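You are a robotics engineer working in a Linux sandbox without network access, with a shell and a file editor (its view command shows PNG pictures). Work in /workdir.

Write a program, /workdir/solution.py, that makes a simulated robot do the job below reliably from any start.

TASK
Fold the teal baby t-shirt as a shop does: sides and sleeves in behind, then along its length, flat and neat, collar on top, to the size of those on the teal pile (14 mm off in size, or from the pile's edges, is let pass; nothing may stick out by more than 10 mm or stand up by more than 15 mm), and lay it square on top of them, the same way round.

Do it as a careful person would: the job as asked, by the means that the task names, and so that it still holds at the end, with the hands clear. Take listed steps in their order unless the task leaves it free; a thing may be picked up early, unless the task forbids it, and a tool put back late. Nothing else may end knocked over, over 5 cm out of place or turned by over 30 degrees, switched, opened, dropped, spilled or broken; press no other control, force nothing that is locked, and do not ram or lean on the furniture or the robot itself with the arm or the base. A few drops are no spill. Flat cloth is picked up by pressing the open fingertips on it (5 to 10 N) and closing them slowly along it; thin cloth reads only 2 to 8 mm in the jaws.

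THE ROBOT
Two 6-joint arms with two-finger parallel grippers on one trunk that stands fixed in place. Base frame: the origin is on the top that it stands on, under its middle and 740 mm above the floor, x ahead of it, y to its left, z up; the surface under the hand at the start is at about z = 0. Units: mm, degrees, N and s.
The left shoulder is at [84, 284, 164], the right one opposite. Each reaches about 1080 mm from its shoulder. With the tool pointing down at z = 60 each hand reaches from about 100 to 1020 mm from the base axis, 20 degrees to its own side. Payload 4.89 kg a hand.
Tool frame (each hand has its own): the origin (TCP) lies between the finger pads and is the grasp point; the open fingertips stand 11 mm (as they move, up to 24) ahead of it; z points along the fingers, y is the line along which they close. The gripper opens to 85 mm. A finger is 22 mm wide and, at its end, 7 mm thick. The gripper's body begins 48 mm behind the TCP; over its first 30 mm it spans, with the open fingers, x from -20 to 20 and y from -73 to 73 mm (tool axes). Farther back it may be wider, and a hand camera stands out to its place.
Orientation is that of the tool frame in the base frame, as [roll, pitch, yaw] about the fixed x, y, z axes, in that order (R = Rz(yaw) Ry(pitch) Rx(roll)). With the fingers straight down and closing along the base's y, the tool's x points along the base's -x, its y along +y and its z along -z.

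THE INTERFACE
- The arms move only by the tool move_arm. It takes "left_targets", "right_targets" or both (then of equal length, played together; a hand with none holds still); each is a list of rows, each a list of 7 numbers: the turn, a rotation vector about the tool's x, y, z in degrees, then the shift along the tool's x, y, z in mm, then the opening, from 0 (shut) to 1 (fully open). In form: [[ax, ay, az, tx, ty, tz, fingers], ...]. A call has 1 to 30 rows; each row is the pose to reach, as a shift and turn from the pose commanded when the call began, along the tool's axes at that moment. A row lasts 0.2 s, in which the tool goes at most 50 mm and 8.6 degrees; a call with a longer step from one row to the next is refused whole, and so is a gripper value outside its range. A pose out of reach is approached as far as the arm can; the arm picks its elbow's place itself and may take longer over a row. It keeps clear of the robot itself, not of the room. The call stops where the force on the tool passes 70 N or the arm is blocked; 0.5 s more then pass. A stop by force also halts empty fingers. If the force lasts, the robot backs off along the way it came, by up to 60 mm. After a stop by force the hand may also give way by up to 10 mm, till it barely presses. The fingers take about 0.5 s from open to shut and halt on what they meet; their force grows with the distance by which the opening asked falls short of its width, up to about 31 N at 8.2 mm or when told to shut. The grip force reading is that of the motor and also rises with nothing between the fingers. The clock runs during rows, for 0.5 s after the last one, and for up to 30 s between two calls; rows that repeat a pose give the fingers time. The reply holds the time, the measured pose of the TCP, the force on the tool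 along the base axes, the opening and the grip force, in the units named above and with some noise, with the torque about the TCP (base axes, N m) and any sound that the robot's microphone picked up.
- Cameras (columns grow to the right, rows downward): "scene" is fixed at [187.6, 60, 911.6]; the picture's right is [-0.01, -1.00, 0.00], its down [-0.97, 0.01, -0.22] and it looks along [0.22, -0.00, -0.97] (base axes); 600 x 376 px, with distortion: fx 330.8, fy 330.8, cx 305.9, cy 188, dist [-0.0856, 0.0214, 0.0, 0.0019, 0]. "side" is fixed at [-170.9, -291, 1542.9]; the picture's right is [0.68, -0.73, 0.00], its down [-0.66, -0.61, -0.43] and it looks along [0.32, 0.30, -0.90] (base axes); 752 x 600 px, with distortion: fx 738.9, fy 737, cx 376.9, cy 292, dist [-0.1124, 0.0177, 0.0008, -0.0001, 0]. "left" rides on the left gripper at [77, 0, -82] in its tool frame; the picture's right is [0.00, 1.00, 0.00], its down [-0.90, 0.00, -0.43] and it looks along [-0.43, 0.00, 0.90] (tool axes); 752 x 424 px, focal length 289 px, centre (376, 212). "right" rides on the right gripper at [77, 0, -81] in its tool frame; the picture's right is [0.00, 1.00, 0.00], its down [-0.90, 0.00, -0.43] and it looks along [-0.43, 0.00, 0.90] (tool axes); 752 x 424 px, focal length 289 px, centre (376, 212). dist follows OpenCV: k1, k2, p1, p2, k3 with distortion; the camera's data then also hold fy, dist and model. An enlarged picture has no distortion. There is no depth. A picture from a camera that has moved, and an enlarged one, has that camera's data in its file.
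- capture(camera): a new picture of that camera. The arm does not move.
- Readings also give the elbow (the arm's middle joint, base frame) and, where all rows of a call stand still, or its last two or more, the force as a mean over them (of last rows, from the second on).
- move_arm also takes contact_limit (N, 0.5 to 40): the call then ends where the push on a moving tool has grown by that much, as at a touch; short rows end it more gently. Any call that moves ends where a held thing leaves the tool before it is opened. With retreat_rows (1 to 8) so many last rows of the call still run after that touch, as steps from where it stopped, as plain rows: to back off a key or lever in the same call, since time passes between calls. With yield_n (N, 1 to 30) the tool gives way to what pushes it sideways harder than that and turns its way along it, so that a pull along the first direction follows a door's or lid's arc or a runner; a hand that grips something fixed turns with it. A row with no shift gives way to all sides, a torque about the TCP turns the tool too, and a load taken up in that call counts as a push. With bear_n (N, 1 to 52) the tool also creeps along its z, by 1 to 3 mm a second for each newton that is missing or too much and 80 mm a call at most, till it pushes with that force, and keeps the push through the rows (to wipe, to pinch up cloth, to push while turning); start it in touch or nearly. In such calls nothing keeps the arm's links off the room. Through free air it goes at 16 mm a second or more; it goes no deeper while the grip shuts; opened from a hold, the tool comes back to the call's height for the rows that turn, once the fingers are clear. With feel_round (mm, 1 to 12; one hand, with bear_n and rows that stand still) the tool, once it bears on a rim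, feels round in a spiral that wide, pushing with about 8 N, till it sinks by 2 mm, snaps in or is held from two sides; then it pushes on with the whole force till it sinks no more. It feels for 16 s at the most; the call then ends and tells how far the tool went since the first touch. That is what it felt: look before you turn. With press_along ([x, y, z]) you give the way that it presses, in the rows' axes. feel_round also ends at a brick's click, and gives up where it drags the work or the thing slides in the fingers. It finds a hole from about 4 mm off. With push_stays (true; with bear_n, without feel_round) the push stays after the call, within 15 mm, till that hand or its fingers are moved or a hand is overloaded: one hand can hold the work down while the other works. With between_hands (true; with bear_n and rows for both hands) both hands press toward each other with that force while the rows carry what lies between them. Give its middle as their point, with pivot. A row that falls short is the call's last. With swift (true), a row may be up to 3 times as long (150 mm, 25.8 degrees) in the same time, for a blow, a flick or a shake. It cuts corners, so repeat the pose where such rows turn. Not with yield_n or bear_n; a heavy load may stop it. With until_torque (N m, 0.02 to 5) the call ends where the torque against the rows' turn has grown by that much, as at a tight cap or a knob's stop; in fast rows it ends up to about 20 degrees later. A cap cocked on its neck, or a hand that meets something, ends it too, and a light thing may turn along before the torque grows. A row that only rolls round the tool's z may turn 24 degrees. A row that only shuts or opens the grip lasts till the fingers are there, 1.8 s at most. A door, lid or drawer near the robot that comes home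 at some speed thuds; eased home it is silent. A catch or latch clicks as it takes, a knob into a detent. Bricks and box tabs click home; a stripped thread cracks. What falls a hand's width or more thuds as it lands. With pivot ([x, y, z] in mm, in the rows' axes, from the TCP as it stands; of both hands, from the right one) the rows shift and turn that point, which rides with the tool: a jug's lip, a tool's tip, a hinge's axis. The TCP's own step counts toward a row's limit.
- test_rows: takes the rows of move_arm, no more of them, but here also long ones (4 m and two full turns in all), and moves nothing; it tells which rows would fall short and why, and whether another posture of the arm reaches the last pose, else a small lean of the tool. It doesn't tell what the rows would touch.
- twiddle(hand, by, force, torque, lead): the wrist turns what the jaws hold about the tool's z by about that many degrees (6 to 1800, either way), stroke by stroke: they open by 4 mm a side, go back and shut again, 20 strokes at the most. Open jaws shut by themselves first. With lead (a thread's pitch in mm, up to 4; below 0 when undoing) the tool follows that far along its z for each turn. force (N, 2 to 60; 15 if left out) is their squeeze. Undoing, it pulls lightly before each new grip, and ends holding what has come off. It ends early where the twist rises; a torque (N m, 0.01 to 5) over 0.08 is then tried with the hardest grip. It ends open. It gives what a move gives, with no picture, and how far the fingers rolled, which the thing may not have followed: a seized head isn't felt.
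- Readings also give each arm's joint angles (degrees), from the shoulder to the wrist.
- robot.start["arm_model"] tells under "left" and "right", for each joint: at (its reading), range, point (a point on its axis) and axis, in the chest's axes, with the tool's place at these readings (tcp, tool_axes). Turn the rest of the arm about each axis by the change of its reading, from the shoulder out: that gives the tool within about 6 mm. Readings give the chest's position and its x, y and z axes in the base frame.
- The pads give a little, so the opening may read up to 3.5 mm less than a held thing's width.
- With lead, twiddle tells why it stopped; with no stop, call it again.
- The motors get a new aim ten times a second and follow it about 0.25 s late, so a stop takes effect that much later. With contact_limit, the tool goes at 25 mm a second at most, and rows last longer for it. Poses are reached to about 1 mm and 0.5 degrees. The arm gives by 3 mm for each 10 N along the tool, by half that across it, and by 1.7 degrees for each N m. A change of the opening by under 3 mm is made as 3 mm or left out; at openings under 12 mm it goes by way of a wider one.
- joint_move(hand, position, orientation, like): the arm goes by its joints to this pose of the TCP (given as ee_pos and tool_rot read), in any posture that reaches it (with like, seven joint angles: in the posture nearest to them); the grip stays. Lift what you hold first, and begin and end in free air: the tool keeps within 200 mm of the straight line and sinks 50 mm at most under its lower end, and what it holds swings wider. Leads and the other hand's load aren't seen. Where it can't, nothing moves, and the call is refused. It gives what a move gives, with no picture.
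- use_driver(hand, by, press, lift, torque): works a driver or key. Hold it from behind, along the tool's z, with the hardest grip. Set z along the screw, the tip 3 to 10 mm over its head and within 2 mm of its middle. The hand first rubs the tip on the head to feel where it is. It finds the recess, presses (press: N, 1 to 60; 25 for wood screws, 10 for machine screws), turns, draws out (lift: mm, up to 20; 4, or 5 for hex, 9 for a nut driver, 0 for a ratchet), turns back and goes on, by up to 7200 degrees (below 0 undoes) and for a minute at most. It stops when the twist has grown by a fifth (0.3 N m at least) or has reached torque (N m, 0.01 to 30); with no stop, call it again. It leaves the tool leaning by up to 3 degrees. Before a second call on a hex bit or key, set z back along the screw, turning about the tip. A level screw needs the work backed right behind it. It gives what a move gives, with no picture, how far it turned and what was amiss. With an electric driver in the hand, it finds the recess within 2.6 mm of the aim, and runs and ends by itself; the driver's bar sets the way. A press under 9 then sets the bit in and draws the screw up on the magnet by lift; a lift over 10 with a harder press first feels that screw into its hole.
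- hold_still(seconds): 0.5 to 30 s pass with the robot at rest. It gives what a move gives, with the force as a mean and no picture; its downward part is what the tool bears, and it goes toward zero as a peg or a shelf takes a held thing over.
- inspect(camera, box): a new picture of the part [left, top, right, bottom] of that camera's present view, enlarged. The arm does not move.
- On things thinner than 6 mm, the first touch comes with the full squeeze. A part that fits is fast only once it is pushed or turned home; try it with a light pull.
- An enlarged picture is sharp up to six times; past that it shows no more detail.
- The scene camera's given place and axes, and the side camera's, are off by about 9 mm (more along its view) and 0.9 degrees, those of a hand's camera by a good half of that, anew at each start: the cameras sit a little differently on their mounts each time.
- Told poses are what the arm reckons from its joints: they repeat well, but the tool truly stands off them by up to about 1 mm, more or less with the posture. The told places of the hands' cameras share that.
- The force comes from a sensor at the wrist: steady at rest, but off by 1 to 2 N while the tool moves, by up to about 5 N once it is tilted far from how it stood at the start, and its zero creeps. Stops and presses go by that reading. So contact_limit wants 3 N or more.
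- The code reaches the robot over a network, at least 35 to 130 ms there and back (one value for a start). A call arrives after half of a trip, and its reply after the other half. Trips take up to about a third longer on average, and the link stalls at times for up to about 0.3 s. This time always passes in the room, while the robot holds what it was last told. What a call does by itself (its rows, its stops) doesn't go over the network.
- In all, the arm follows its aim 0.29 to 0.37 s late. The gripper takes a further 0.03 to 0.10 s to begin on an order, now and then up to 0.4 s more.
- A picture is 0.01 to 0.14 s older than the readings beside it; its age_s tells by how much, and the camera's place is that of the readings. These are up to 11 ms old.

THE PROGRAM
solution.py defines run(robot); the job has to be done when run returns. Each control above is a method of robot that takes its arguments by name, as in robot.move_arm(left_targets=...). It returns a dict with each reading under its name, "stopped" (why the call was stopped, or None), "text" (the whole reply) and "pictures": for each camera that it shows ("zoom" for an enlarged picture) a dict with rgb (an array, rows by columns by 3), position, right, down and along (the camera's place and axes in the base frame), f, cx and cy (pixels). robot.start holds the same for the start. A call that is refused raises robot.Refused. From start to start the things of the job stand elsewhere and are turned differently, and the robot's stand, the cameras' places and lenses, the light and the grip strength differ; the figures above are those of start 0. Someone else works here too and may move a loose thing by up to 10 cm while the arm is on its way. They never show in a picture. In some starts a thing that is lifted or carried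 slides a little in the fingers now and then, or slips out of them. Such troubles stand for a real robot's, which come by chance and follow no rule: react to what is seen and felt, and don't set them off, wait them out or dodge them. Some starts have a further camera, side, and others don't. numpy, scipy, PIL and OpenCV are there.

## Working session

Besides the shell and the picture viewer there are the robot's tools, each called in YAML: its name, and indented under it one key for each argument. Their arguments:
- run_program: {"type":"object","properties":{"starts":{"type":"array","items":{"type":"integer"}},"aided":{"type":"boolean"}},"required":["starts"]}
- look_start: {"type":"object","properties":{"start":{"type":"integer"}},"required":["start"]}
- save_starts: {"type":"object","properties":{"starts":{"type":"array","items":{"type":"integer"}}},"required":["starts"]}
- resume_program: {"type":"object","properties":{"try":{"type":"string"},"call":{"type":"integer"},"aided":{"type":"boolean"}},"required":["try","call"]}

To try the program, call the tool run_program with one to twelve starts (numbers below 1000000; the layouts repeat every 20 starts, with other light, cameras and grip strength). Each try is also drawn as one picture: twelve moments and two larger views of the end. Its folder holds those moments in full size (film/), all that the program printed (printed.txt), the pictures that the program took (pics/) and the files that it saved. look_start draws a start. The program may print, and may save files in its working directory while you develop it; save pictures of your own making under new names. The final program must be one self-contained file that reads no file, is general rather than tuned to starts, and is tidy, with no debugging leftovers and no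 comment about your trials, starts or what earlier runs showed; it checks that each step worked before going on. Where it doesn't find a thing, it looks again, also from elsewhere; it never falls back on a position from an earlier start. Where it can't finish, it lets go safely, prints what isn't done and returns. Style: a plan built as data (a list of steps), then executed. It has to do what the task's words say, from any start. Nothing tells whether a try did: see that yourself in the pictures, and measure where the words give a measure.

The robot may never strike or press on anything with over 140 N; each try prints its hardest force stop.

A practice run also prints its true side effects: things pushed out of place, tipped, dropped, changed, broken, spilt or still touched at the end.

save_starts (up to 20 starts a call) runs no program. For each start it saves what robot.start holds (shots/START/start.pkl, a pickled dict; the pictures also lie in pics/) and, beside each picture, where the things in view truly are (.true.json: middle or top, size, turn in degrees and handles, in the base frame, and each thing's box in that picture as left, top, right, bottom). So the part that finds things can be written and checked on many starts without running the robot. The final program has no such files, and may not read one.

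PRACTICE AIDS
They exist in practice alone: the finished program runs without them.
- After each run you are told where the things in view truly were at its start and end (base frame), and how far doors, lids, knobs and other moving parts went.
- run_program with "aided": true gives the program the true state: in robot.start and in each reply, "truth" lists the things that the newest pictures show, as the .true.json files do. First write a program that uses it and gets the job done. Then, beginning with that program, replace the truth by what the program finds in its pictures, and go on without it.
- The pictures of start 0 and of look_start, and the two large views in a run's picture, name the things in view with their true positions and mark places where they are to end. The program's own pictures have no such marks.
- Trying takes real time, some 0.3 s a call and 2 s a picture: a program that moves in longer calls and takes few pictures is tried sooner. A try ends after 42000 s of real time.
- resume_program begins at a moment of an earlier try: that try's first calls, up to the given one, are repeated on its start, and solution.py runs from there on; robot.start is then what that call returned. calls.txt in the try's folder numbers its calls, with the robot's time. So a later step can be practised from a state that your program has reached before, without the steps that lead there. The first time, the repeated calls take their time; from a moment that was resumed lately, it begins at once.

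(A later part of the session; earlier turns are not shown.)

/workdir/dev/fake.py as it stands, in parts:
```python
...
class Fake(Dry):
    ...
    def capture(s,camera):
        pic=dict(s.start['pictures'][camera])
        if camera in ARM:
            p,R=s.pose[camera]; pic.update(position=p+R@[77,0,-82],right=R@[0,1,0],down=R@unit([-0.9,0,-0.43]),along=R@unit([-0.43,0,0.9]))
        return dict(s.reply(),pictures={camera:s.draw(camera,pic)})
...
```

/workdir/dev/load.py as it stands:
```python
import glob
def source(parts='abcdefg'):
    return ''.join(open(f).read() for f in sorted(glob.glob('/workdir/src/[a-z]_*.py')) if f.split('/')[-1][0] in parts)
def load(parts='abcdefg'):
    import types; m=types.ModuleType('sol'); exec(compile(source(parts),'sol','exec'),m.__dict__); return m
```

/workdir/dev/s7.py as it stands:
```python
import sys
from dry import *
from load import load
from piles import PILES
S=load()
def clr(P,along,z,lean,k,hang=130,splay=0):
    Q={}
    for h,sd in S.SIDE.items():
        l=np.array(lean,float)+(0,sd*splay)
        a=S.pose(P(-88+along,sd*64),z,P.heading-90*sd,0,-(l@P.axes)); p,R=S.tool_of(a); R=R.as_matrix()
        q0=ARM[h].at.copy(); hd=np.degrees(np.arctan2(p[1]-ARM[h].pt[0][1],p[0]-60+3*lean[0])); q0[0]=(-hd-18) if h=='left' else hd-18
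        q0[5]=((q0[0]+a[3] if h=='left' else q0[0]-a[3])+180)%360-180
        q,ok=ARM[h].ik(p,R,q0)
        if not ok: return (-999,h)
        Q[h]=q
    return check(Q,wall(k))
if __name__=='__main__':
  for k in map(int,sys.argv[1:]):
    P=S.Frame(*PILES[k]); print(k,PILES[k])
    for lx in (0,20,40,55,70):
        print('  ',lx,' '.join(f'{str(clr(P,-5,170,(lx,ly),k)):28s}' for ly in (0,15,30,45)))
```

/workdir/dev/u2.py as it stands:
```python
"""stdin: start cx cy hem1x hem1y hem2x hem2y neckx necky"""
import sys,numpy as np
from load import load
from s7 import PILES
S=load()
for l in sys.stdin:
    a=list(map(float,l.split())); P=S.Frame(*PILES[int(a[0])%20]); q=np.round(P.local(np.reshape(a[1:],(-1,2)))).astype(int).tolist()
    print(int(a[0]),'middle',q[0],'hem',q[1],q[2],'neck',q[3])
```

run_program:
  starts: [73412,208153,5574,918235,44076,360917,127498,650339,81720,777765,290431,502906]

```text
start 73412: the program ran to its end; ended at 161 s after 88 calls; force stops 0; side effects: none; picture: runs/023_start73412/film.png
truly, at the start (base frame, mm): teal baby t-shirt middle [466.0, 134.0, 2.0], its own corners (two of the hem, then the upper outer ends) [[271.0, 17.0, 2.0], [297.0, 285.0, 5.0], [573.0, 333.0, 3.0], [533.0, -83.0, 3.0]], the middle of its top edge [626.0, 118.0, 2.0], 100% lying open; twine ball middle [651.0, -121.0, 597.0], turned -95.0 degrees; twine ball middle [648.0, -213.0, 597.0], turned -92.0 degrees; parcel tape middle [667.0, 460.0, 24.0], turned -86.0 degrees; folded teal baby t-shirt middle [291.0, -345.0, 30.0], turned -95.0 degrees; folded teal baby t-shirt middle [287.0, -346.0, 10.0], turned -97.0 degrees
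truly, at the end (base frame, mm): teal baby t-shirt middle [283.0, -346.0, 51.0], its own corners (two of the hem, then the upper outer ends) [[382.0, -326.0, 52.0], [374.0, -388.0, 51.0], [282.0, -310.0, 57.0], [284.0, -336.0, 45.0]], the middle of its top edge [357.0, -344.0, 46.0], 30% lying open; folded teal baby t-shirt middle [291.0, -345.0, 30.0], turned -95.0 degrees; folded teal baby t-shirt middle [287.0, -346.0, 10.0], turned -97.0 degrees; parcel tape middle [667.0, 460.0, 24.0], turned -86.0 degrees
The shirt lies folded on the pile.

start 208153: the program ran to its end; ended at 165 s after 90 calls; force stops 0; side effects: none; picture: runs/023_start208153/film.png
truly, at the start (base frame, mm): teal baby t-shirt middle [342.0, 100.0, 2.0], its own corners (two of the hem, then the upper outer ends) [[166.0, -42.0, 2.0], [154.0, 227.0, 5.0], [420.0, 313.0, 3.0], [438.0, -105.0, 3.0]], the middle of its top edge [502.0, 107.0, 2.0], 100% lying open; parcel tape middle [617.0, 460.0, 24.0], turned -86.0 degrees; folded teal baby t-shirt middle [241.0, -269.0, 30.0], turned -101.0 degrees; folded teal baby t-shirt middle [238.0, -273.0, 10.0], turned -104.0 degrees
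truly, at the end (base frame, mm): teal baby t-shirt middle [235.0, -269.0, 51.0], its own corners (two of the hem, then the upper outer ends) [[329.0, -255.0, 50.0], [314.0, -314.0, 51.0], [252.0, -226.0, 54.0], [257.0, -307.0, 49.0]], the middle of its top edge [310.0, -279.0, 46.0], 28% lying open; folded teal baby t-shirt middle [241.0, -269.0, 30.0], turned -101.0 degrees; folded teal baby t-shirt middle [238.0, -273.0, 10.0], turned -104.0 degrees; parcel tape middle [617.0, 460.0, 24.0], turned -86.0 degrees
The shirt lies folded on the pile.

start 5574: the program ran to its end; ended at 164 s after 88 calls; force stops 0; side effects: none; picture: runs/023_start5574/film.png
truly, at the start (base frame, mm): teal baby t-shirt middle [377.0, 142.0, 2.0], its own corners (two of the hem, then the upper outer ends) [[248.0, -44.0, 2.0], [162.0, 211.0, 5.0], [394.0, 368.0, 3.0], [528.0, -28.0, 3.0]], the middle of its top edge [530.0, 194.0, 2.0], 100% lying open; parcel tape middle [617.0, 510.0, 24.0], turned -86.0 degrees; folded teal baby t-shirt middle [363.0, -311.0, 30.0], turned -127.0 degrees; folded teal baby t-shirt middle [361.0, -303.0, 10.0], turned -129.0 degrees
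truly, at the end (base frame, mm): teal baby t-shirt middle [355.0, -307.0, 51.0], its own corners (two of the hem, then the upper outer ends) [[456.0, -334.0, 51.0], [416.0, -383.0, 52.0], [344.0, -283.0, 61.0], [357.0, -291.0, 46.0]], the middle of its top edge [414.0, -342.0, 46.0], 31% lying open; folded teal baby t-shirt middle [363.0, -311.0, 30.0], turned -127.0 degrees; folded teal baby t-shirt middle [361.0, -303.0, 10.0], turned -129.0 degrees; parcel tape middle [617.0, 510.0, 24.0], turned -86.0 degrees; parcel middle [612.0, -440.0, 50.0], turned -86.0 degrees
The shirt lies folded on the pile.

start 918235: the program ran to its end; ended at 166 s after 91 calls; force stops 0; side effects: none; picture: runs/023_start918235/film.png
truly, at the start (base frame, mm): teal baby t-shirt middle [382.0, 107.0, 2.0], its own corners (two of the hem, then the upper outer ends) [[218.0, -49.0, 2.0], [184.0, 218.0, 5.0], [443.0, 326.0, 3.0], [495.0, -89.0, 3.0]], the middle of its top edge [541.0, 127.0, 2.0], 100% lying open; parcel tape middle [667.0, 460.0, 24.0], turned -86.0 degrees
truly, at the end (base frame, mm): teal baby t-shirt middle [298.0, -368.0, 52.0], its own corners (two of the hem, then the upper outer ends) [[401.0, -382.0, 49.0], [373.0, -433.0, 51.0], [327.0, -333.0, 60.0], [279.0, -345.0, 48.0]], the middle of its top edge [364.0, -389.0, 46.0], 29% lying open; folded teal baby t-shirt middle [303.0, -371.0, 30.0], turned -113.0 degrees; folded teal baby t-shirt middle [300.0, -371.0, 10.0], turned -116.0 degrees; parcel tape middle [667.0, 460.0, 24.0], turned -86.0 degrees
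The shirt lies folded on the pile.

start 44076: the program ran to its end; ended at 161 s after 88 calls; force stops 0; side effects: none; picture: runs/023_start44076/film.png
truly, at the start (base frame, mm): teal baby t-shirt middle [345.0, 62.0, 2.0], its own corners (two of the hem, then the upper outer ends) [[145.0, -45.0, 2.0], [184.0, 222.0, 5.0], [462.0, 257.0, 3.0], [401.0, -157.0, 3.0]], the middle of its top edge [504.0, 39.0, 2.0], 100% lying open; twine ball middle [598.0, -24.0, 597.0], turned -87.0 degrees; twine ball middle [601.0, -121.0, 597.0], turned -95.0 degrees; ribbon spool middle [613.0, 332.0, 573.0], turned -80.0 degrees; ribbon spool middle [614.0, 213.0, 573.0], turned -100.0 degrees; ribbon spool middle [611.0, 86.0, 573.0], turned -83.0 degrees; twine ball middle [598.0, -213.0, 597.0], turned -92.0 degrees; parcel tape middle [617.0, 460.0, 24.0], turned -86.0 degrees; folded teal baby t-shirt middle [288.0, -249.0, 30.0], turned -67.0 degrees; folded teal baby t-shirt middle [284.0, -242.0, 10.0], turned -70.0 degrees
truly, at the end (base frame, mm): teal baby t-shirt middle [280.0, -254.0, 51.0], its own corners (two of the hem, then the upper outer ends) [[351.0, -183.0, 51.0], [374.0, -243.0, 51.0], [262.0, -217.0, 56.0], [265.0, -249.0, 45.0]], the middle of its top edge [349.0, -222.0, 46.0], 29% lying open; folded teal baby t-shirt middle [288.0, -249.0, 30.0], turned -67.0 degrees; folded teal baby t-shirt middle [284.0, -242.0, 10.0], turned -70.0 degrees; parcel tape middle [617.0, 460.0, 24.0], turned -86.0 degrees
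The shirt lies folded on the pile.

start 360917: the program ran to its end; ended at 160 s after 89 calls; force stops 0; side effects: none; picture: runs/023_start360917/film.png
truly, at the start (base frame, mm): teal baby t-shirt middle [282.0, 28.0, 2.0], its own corners (two of the hem, then the upper outer ends) [[95.0, -100.0, 2.0], [104.0, 169.0, 5.0], [377.0, 234.0, 3.0], [362.0, -184.0, 3.0]], the middle of its top edge [442.0, 22.0, 2.0], 100% lying open; parcel tape middle [567.0, 460.0, 24.0], turned -86.0 degrees; folded teal baby t-shirt middle [320.0, -308.0, 30.0], turned -61.0 degrees; folded teal baby t-shirt middle [315.0, -304.0, 10.0], turned -64.0 degrees
truly, at the end (base frame, mm): teal baby t-shirt middle [315.0, -309.0, 51.0], its own corners (two of the hem, then the upper outer ends) [[373.0, -234.0, 51.0], [408.0, -287.0, 51.0], [296.0, -289.0, 58.0], [333.0, -317.0, 45.0]], the middle of its top edge [383.0, -274.0, 46.0], 30% lying open; folded teal baby t-shirt middle [320.0, -308.0, 30.0], turned -61.0 degrees; folded teal baby t-shirt middle [315.0, -304.0, 10.0], turned -64.0 degrees; parcel tape middle [567.0, 460.0, 24.0], turned -86.0 degrees; parcel middle [562.0, -490.0, 50.0], turned -86.0 degrees
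The shirt lies folded on the pile.

start 127498: the program ran to its end; ended at 164 s after 90 calls; force stops 0; side effects: none; picture: runs/023_start127498/film.png
truly, at the start (base frame, mm): teal baby t-shirt middle [297.0, 61.0, 2.0], its own corners (two of the hem, then the upper outer ends) [[78.0, 3.0, 2.0], [178.0, 253.0, 5.0], [456.0, 222.0, 3.0], [301.0, -166.0, 3.0]], the middle of its top edge [447.0, 1.0, 2.0], 100% lying open; parcel tape middle [567.0, 460.0, 24.0], turned -86.0 degrees; folded teal baby t-shirt middle [333.0, -271.0, 30.0], turned -106.0 degrees; folded teal baby t-shirt middle [329.0, -275.0, 10.0], turned -108.0 degrees; parcel middle [562.0, -490.0, 50.0], turned -86.0 degrees
truly, at the end (base frame, mm): teal baby t-shirt middle [322.0, -267.0, 52.0], its own corners (two of the hem, then the upper outer ends) [[425.0, -261.0, 51.0], [402.0, -320.0, 51.0], [326.0, -237.0, 57.0], [312.0, -246.0, 45.0]], the middle of its top edge [393.0, -277.0, 46.0], 29% lying open; folded teal baby t-shirt middle [333.0, -271.0, 30.0], turned -106.0 degrees; folded teal baby t-shirt middle [329.0, -275.0, 10.0], turned -108.0 degrees; parcel tape middle [567.0, 460.0, 24.0], turned -86.0 degrees; parcel middle [562.0, -490.0, 50.0], turned -86.0 degrees
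The shirt lies folded on the pile.

start 650339: the program ran to its end; ended at 168 s after 91 calls; force stops 0; side effects: none; picture: runs/023_start650339/film.png
truly, at the start (base frame, mm): teal baby t-shirt middle [364.0, 76.0, 2.0], its own corners (two of the hem, then the upper outer ends) [[144.0, 25.0, 2.0], [251.0, 272.0, 5.0], [528.0, 233.0, 3.0], [362.0, -150.0, 3.0]], the middle of its top edge [512.0, 12.0, 2.0], 100% lying open; parcel tape middle [567.0, 460.0, 24.0], turned -86.0 degrees; folded teal baby t-shirt middle [334.0, -258.0, 30.0], turned -91.0 degrees; folded teal baby t-shirt middle [331.0, -257.0, 10.0], turned -93.0 degrees
truly, at the end (base frame, mm): teal baby t-shirt middle [324.0, -257.0, 52.0], its own corners (two of the hem, then the upper outer ends) [[418.0, -225.0, 51.0], [402.0, -275.0, 51.0], [314.0, -226.0, 62.0], [307.0, -224.0, 49.0]], the middle of its top edge [397.0, -252.0, 46.0], 29% lying open; folded teal baby t-shirt middle [334.0, -258.0, 30.0], turned -91.0 degrees; folded teal baby t-shirt middle [331.0, -257.0, 10.0], turned -93.0 degrees; parcel tape middle [567.0, 460.0, 24.0], turned -86.0 degrees; parcel middle [562.0, -490.0, 50.0], turned -86.0 degrees
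The shirt lies folded on the pile.

start 81720: the program ran to its end; ended at 167 s after 90 calls; force stops 0; side effects: none; picture: runs/023_start81720/film.png
truly, at the start (base frame, mm): teal baby t-shirt middle [295.0, 38.0, 2.0], its own corners (two of the hem, then the upper outer ends) [[103.0, -84.0, 2.0], [123.0, 185.0, 5.0], [397.0, 240.0, 3.0], [367.0, -177.0, 3.0]], the middle of its top edge [455.0, 26.0, 2.0], 100% lying open; parcel tape middle [567.0, 460.0, 24.0], turned -86.0 degrees; folded teal baby t-shirt middle [273.0, -330.0, 30.0], turned -117.0 degrees; folded teal baby t-shirt middle [271.0, -327.0, 10.0], turned -120.0 degrees
truly, at the end (base frame, mm): teal baby t-shirt middle [265.0, -329.0, 51.0], its own corners (two of the hem, then the upper outer ends) [[362.0, -344.0, 51.0], [325.0, -381.0, 49.0], [270.0, -296.0, 55.0], [272.0, -340.0, 45.0]], the middle of its top edge [335.0, -361.0, 46.0], 29% lying open; folded teal baby t-shirt middle [273.0, -330.0, 30.0], turned -117.0 degrees; folded teal baby t-shirt middle [271.0, -327.0, 10.0], turned -120.0 degrees; parcel tape middle [567.0, 460.0, 24.0], turned -86.0 degrees; parcel middle [562.0, -490.0, 50.0], turned -86.0 degrees
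The shirt lies folded on the pile.

start 777765: the program ran to its end; ended at 169 s after 89 calls; force stops 0; side effects: none; picture: runs/023_start777765/film.png
truly, at the start (base frame, mm): teal baby t-shirt middle [342.0, 92.0, 2.0], its own corners (two of the hem, then the upper outer ends) [[200.0, -84.0, 2.0], [133.0, 177.0, 5.0], [376.0, 316.0, 3.0], [479.0, -89.0, 3.0]], the middle of its top edge [498.0, 132.0, 2.0], 100% lying open; parcel tape middle [567.0, 460.0, 24.0], turned -86.0 degrees; folded teal baby t-shirt middle [252.0, -332.0, 30.0], turned -81.0 degrees; folded teal baby t-shirt middle [250.0, -325.0, 10.0], turned -84.0 degrees
truly, at the end (base frame, mm): teal baby t-shirt middle [242.0, -331.0, 52.0], its own corners (two of the hem, then the upper outer ends) [[330.0, -287.0, 51.0], [337.0, -345.0, 50.0], [233.0, -301.0, 58.0], [223.0, -332.0, 54.0]], the middle of its top edge [316.0, -317.0, 46.0], 29% lying open; folded teal baby t-shirt middle [252.0, -332.0, 30.0], turned -81.0 degrees; folded teal baby t-shirt middle [250.0, -325.0, 10.0], turned -84.0 degrees; parcel tape middle [567.0, 460.0, 24.0], turned -86.0 degrees; parcel middle [562.0, -490.0, 50.0], turned -86.0 degrees
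The shirt lies folded on the pile.

start 290431: the program ran to its end; ended at 156 s after 88 calls; force stops 0; side effects: none; picture: runs/023_start290431/film.png
truly, at the start (base frame, mm): teal baby t-shirt middle [372.0, 94.0, 2.0], its own corners (two of the hem, then the upper outer ends) [[167.0, -3.0, 2.0], [219.0, 261.0, 5.0], [498.0, 282.0, 3.0], [417.0, -128.0, 3.0]], the middle of its top edge [529.0, 63.0, 2.0], 100% lying open; parcel tape middle [567.0, 460.0, 24.0], turned -86.0 degrees; ribbon spool middle [563.0, 332.0, 573.0], turned -80.0 degrees; twine ball middle [550.0, -122.0, 597.0], turned -95.0 degrees; twine ball middle [548.0, -24.0, 597.0], turned -87.0 degrees; folded teal baby t-shirt middle [189.0, -210.0, 30.0], turned -101.0 degrees; ribbon spool middle [564.0, 213.0, 573.0], turned -100.0 degrees; twine ball middle [548.0, -214.0, 597.0], turned -92.0 degrees; ribbon spool middle [561.0, 86.0, 573.0], turned -83.0 degrees; folded teal baby t-shirt middle [185.0, -214.0, 10.0], turned -103.0 degrees
truly, at the end (base frame, mm): teal baby t-shirt middle [184.0, -208.0, 51.0], its own corners (two of the hem, then the upper outer ends) [[277.0, -195.0, 51.0], [262.0, -256.0, 51.0], [191.0, -166.0, 56.0], [200.0, -243.0, 50.0]], the middle of its top edge [261.0, -226.0, 47.0], 29% lying open; folded teal baby t-shirt middle [189.0, -210.0, 30.0], turned -101.0 degrees; folded teal baby t-shirt middle [185.0, -214.0, 10.0], turned -103.0 degrees; parcel tape middle [567.0, 460.0, 24.0], turned -86.0 degrees; ribbon spool middle [563.0, 332.0, 573.0], turned -80.0 degrees; parcel middle [562.0, -490.0, 50.0], turned -86.0 degrees; ribbon spool middle [564.0, 213.0, 573.0], turned -100.0 degrees
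The shirt lies folded on the pile.

start 502906: the program ran to its end; ended at 156 s after 89 calls; force stops 0; side effects: none; picture: runs/023_start502906/film.png
truly, at the start (base frame, mm): teal baby t-shirt middle [342.0, 63.0, 2.0], its own corners (two of the hem, then the upper outer ends) [[164.0, -78.0, 2.0], [155.0, 191.0, 5.0], [422.0, 275.0, 3.0], [436.0, -143.0, 3.0]], the middle of its top edge [502.0, 68.0, 2.0], 100% lying open; ribbon spool middle [564.0, 213.0, 573.0], turned -100.0 degrees; twine ball middle [548.0, -24.0, 597.0], turned -87.0 degrees; ribbon spool middle [563.0, 332.0, 573.0], turned -80.0 degrees; ribbon spool middle [561.0, 86.0, 573.0], turned -83.0 degrees; twine ball middle [550.0, -122.0, 597.0], turned -95.0 degrees; twine ball middle [548.0, -214.0, 597.0], turned -92.0 degrees; parcel tape middle [567.0, 460.0, 24.0], turned -86.0 degrees
truly, at the end (base frame, mm): teal baby t-shirt middle [261.0, -356.0, 51.0], its own corners (two of the hem, then the upper outer ends) [[347.0, -324.0, 51.0], [346.0, -381.0, 51.0], [269.0, -321.0, 62.0], [246.0, -322.0, 52.0]], the middle of its top edge [338.0, -348.0, 46.0], 28% lying open; folded teal baby t-shirt middle [265.0, -358.0, 30.0], turned -87.0 degrees; folded teal baby t-shirt middle [262.0, -354.0, 10.0], turned -90.0 degrees; parcel tape middle [567.0, 460.0, 24.0], turned -86.0 degrees; ribbon spool middle [563.0, 332.0, 573.0], turned -80.0 degrees; parcel middle [562.0, -490.0, 50.0], turned -86.0 degrees; ribbon spool middle [564.0, 213.0, 573.0], turned -100.0 degrees
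The shirt lies folded on the pile.
```

```bash
cd /workdir/dev; export OMP_NUM_THREADS=1; python u1.py 023; python u2.py <<'EOF'
5574 355 -307 456 -334 416 -383 414 -342
44076 280 -254 351 -183 374 -243 349 -222
73412 283 -346 382 -326 374 -388 357 -344
81720 265 -329 362 -344 325 -381 335 -361
127498 322 -267 425 -261 402 -320 393 -277
208153 235 -269 329 -255 314 -314 310 -279
290431 184 -208 277 -195 262 -256 261 -226
360917 315 -309 373 -234 408 -287 383 -274
502906 261 -356 347 -324 346 -381 338 -348
650339 324 -257 418 -225 402 -275 397 -252
777765 242 -331 330 -287 337 -345 316 -317
918235 298 -368 401 -382 373 -433 364 -389
EOF
```

```text
5574 table 167x159 | pile outline 174x163 off   2  -1 turn  4.9 print turn  1.6 disc height 22 pictures 27
44076 table 166x154 | pile outline 169x156 off  -3  -2 turn  3.8 print turn -2.4 disc height 21 pictures 27
73412 table 170x158 | pile outline 173x164 off   1  -0 turn  2.1 print turn  2.2 disc height 20 pictures 27
81720 table 167x155 | pile outline 170x159 off  -0  -2 turn  3.8 print turn  0.1 disc height 21 pictures 27
127498 table 166x155 | pile outline 171x158 off  -3   2 turn  2.6 print turn  0.9 disc height 17 pictures 27
208153 table 167x148 | pile outline 169x153 off  -1  -3 turn  2.7 print turn -1.8 disc height 15 pictures 27
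290431 table 168x155 | pile outline 172x157 off   0   1 turn  0.5 print turn -7.7 disc height 20 pictures 27
360917 table 167x161 | pile outline 167x165 off   1   2 turn  3.4 print turn  1.3 disc height 18 pictures 27
502906 table 168x158 | pile outline 170x159 off   1  -0 turn  2.9 print turn -3.1 disc height 11 pictures 27
650339 table 167x157 | pile outline 169x160 off  -2   1 turn  5.8 print turn  1.7 disc height 21 pictures 27
777765 table 165x156 | pile outline 172x162 off   0   2 turn -2.2 print turn -1.1 disc height 20 pictures 27
918235 table 168x152 | pile outline 174x157 off   4   2 turn  0.4 print turn -2.1 disc height 21 pictures 27
5574 middle [-9, -2] hem [88, 38] [86, -26] neck [59, 6]
44076 middle [-9, -1] hem [84, 36] [82, -28] neck [67, 1]
73412 middle [-7, -2] hem [90, 27] [87, -36] neck [67, 7]
81720 middle [-8, -3] hem [86, 28] [69, -22] neck [69, 1]
127498 middle [-12, 1] hem [86, 35] [80, -28] neck [59, 11]
208153 middle [-6, -1] hem [84, 31] [80, -30] neck [70, 3]
290431 middle [-5, 1] hem [84, 32] [80, -31] neck [74, -2]
360917 middle [-5, 2] hem [82, 39] [87, -24] neck [72, -1]
502906 middle [-4, 1] hem [84, 29] [80, -28] neck [73, 5]
650339 middle [-10, 1] hem [83, 34] [68, -16] neck [63, 7]
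777765 middle [-10, 3] hem [84, 32] [82, -26] neck [66, 5]
918235 middle [-6, 1] hem [95, 28] [89, -30] neck [63, 7]
```

View /workdir/view/a.png

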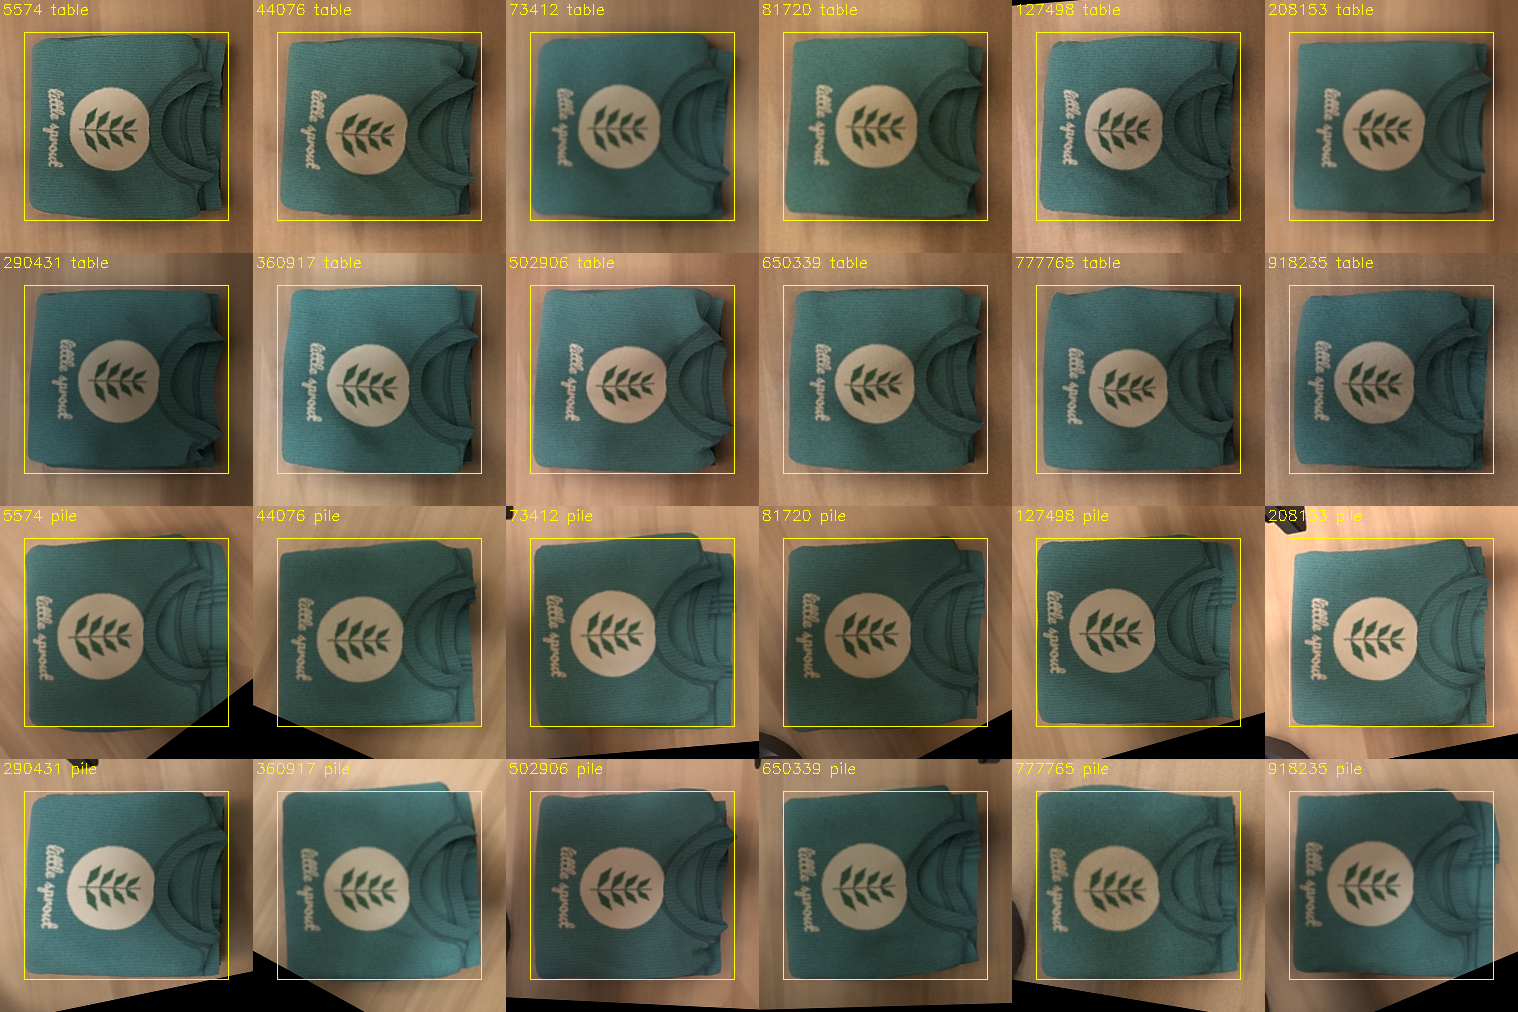

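```bash
cd /workdir; for d in runs/023_start*; do echo -n "$d $(tail -1 $d/calls.txt); "; done; cat > dev/probe.py <<'EOF'
import numpy as np
def run(robot):
    seen = []
    for camera in ('scene', 'right'):
        t = robot.capture(camera=camera)['truth']
        seen += t['things'] if isinstance(t, dict) else t
    shirt = next(x for x in seen if x['name'].startswith('teal'))
    pile = max((x for x in seen if x['name'].startswith('folded')), key=lambda x: x['centre'][2])
    a = np.radians(pile['yaw'] + 90); axes = np.array([[np.cos(a), np.sin(a)], [-np.sin(a), np.cos(a)]])
    print('top above pile', shirt['top_z'] - 40, 'corners', np.round((np.array(shirt['corners'])[:, :2] - pile['centre'][:2]) @ axes.T).tolist())
EOF
cp dev/probe.py solution.py
```

```text
runs/023_start127498 90 163.6 s move_arm; runs/023_start208153 90 164.9 s move_arm; runs/023_start290431 88 155.9 s move_arm; runs/023_start360917 89 160.2 s move_arm; runs/023_start44076 88 161.3 s move_arm; runs/023_start502906 89 156.0 s move_arm; runs/023_start5574 88 163.7 s move_arm; runs/023_start650339 91 167.4 s move_arm; runs/023_start73412 88 160.5 s move_arm; runs/023_start777765 89 169.2 s move_arm; runs/023_start81720 90 167.3 s move_arm; runs/023_start918235 91 165.6 s move_arm; 
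```

resume_program:
  try: "023_start650339"
  call: 91
  aided: true

```text
start 650339: the program ran to its end; ended at 168 s after 2 calls; force stops 0; side effects: none; picture: runs/024_start650339/film.png
truly, at the start (base frame, mm): teal baby t-shirt middle [364.0, 76.0, 2.0], its own corners (two of the hem, then the upper outer ends) [[144.0, 25.0, 2.0], [251.0, 272.0, 5.0], [528.0, 233.0, 3.0], [362.0, -150.0, 3.0]], the middle of its top edge [512.0, 12.0, 2.0], 100% lying open; parcel tape middle [567.0, 460.0, 24.0], turned -86.0 degrees; folded teal baby t-shirt middle [334.0, -258.0, 30.0], turned -91.0 degrees; folded teal baby t-shirt middle [331.0, -257.0, 10.0], turned -93.0 degrees
truly, at the end (base frame, mm): teal baby t-shirt middle [324.0, -257.0, 52.0], its own corners (two of the hem, then the upper outer ends) [[418.0, -225.0, 51.0], [402.0, -275.0, 51.0], [314.0, -226.0, 62.0], [307.0, -224.0, 49.0]], the middle of its top edge [397.0, -252.0, 46.0], 29% lying open; folded teal baby t-shirt middle [334.0, -258.0, 30.0], turned -91.0 degrees; folded teal baby t-shirt middle [331.0, -257.0, 10.0], turned -93.0 degrees; parcel tape middle [567.0, 460.0, 24.0], turned -86.0 degrees; parcel middle [562.0, -490.0, 50.0], turned -86.0 degrees
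top above pile 31.0 corners [[-82.0, -74.0], [84.0, -67.0], [83.0, 82.0], [-86.0, 68.0]]
```

resume_program:
  try: "023_start918235"
  call: 91
  aided: true

```text
start 918235: the program ran to its end; ended at 166 s after 2 calls; force stops 0; side effects: none; picture: runs/025_start918235/film.png
truly, at the start (base frame, mm): teal baby t-shirt middle [382.0, 107.0, 2.0], its own corners (two of the hem, then the upper outer ends) [[218.0, -49.0, 2.0], [184.0, 218.0, 5.0], [443.0, 326.0, 3.0], [495.0, -89.0, 3.0]], the middle of its top edge [541.0, 127.0, 2.0], 100% lying open; parcel tape middle [667.0, 460.0, 24.0], turned -86.0 degrees
truly, at the end (base frame, mm): teal baby t-shirt middle [298.0, -368.0, 52.0], its own corners (two of the hem, then the upper outer ends) [[401.0, -382.0, 49.0], [373.0, -433.0, 51.0], [327.0, -333.0, 60.0], [279.0, -345.0, 48.0]], the middle of its top edge [364.0, -389.0, 46.0], 29% lying open; folded teal baby t-shirt middle [303.0, -371.0, 30.0], turned -113.0 degrees; folded teal baby t-shirt middle [300.0, -371.0, 10.0], turned -116.0 degrees; parcel tape middle [667.0, 460.0, 24.0], turned -86.0 degrees
top above pile 32.0 corners [[88.0, -80.0], [92.0, 75.0], [-78.0, 73.0], [-82.0, -71.0]]
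```

resume_program:
  try: "023_start777765"
  call: 89
  aided: true

```text
start 777765: the program ran to its end; ended at 170 s after 2 calls; force stops 0; side effects: none; picture: runs/026_start777765/film.png
truly, at the start (base frame, mm): teal baby t-shirt middle [342.0, 92.0, 2.0], its own corners (two of the hem, then the upper outer ends) [[200.0, -84.0, 2.0], [133.0, 177.0, 5.0], [376.0, 316.0, 3.0], [479.0, -89.0, 3.0]], the middle of its top edge [498.0, 132.0, 2.0], 100% lying open; parcel tape middle [567.0, 460.0, 24.0], turned -86.0 degrees; folded teal baby t-shirt middle [252.0, -332.0, 30.0], turned -81.0 degrees; folded teal baby t-shirt middle [250.0, -325.0, 10.0], turned -84.0 degrees
truly, at the end (base frame, mm): teal baby t-shirt middle [242.0, -331.0, 52.0], its own corners (two of the hem, then the upper outer ends) [[330.0, -287.0, 51.0], [337.0, -345.0, 50.0], [233.0, -301.0, 58.0], [223.0, -332.0, 54.0]], the middle of its top edge [316.0, -317.0, 46.0], 29% lying open; folded teal baby t-shirt middle [252.0, -332.0, 30.0], turned -81.0 degrees; folded teal baby t-shirt middle [250.0, -325.0, 10.0], turned -84.0 degrees; parcel tape middle [567.0, 460.0, 24.0], turned -86.0 degrees; parcel middle [562.0, -490.0, 50.0], turned -86.0 degrees
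top above pile 34.0 corners [[-82.0, -74.0], [88.0, -74.0], [83.0, 80.0], [-80.0, 77.0]]
```

resume_program:
  try: "023_start127498"
  call: 90
  aided: true

```text
start 127498: the program ran to its end; ended at 164 s after 2 calls; force stops 0; side effects: none; picture: runs/027_start127498/film.png
truly, at the start (base frame, mm): teal baby t-shirt middle [297.0, 61.0, 2.0], its own corners (two of the hem, then the upper outer ends) [[78.0, 3.0, 2.0], [178.0, 253.0, 5.0], [456.0, 222.0, 3.0], [301.0, -166.0, 3.0]], the middle of its top edge [447.0, 1.0, 2.0], 100% lying open; parcel tape middle [567.0, 460.0, 24.0], turned -86.0 degrees; folded teal baby t-shirt middle [333.0, -271.0, 30.0], turned -106.0 degrees; folded teal baby t-shirt middle [329.0, -275.0, 10.0], turned -108.0 degrees; parcel middle [562.0, -490.0, 50.0], turned -86.0 degrees
truly, at the end (base frame, mm): teal baby t-shirt middle [322.0, -267.0, 52.0], its own corners (two of the hem, then the upper outer ends) [[425.0, -261.0, 51.0], [402.0, -320.0, 51.0], [326.0, -237.0, 57.0], [312.0, -246.0, 45.0]], the middle of its top edge [393.0, -277.0, 46.0], 29% lying open; folded teal baby t-shirt middle [333.0, -271.0, 30.0], turned -106.0 degrees; folded teal baby t-shirt middle [329.0, -275.0, 10.0], turned -108.0 degrees; parcel tape middle [567.0, 460.0, 24.0], turned -86.0 degrees; parcel middle [562.0, -490.0, 50.0], turned -86.0 degrees
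top above pile 32.0 corners [[82.0, -75.0], [84.0, 80.0], [-82.0, 73.0], [-82.0, -76.0]]
```

```bash
cd /workdir; cp dev/final_v23.py solution.py; md5sum solution.py runs/023_start5574/solution.py
```

```text
b6ee2bcfaa98f4b64eef84d003316a27  solution.py
b6ee2bcfaa98f4b64eef84d003316a27  runs/023_start5574/solution.py
```

```bash
cd /workdir && md5sum solution.py dev/final_v23.py && python3 -c "import ast;ast.parse(open('solution.py').read());print('parses')" && wc -l solution.py && grep -nE "open\(|truth|pickle|imwrite|\.save\(" solution.py | head
```

```text
b6ee2bcfaa98f4b64eef84d003316a27  solution.py
b6ee2bcfaa98f4b64eef84d003316a27  dev/final_v23.py
parses
1072 solution.py
```

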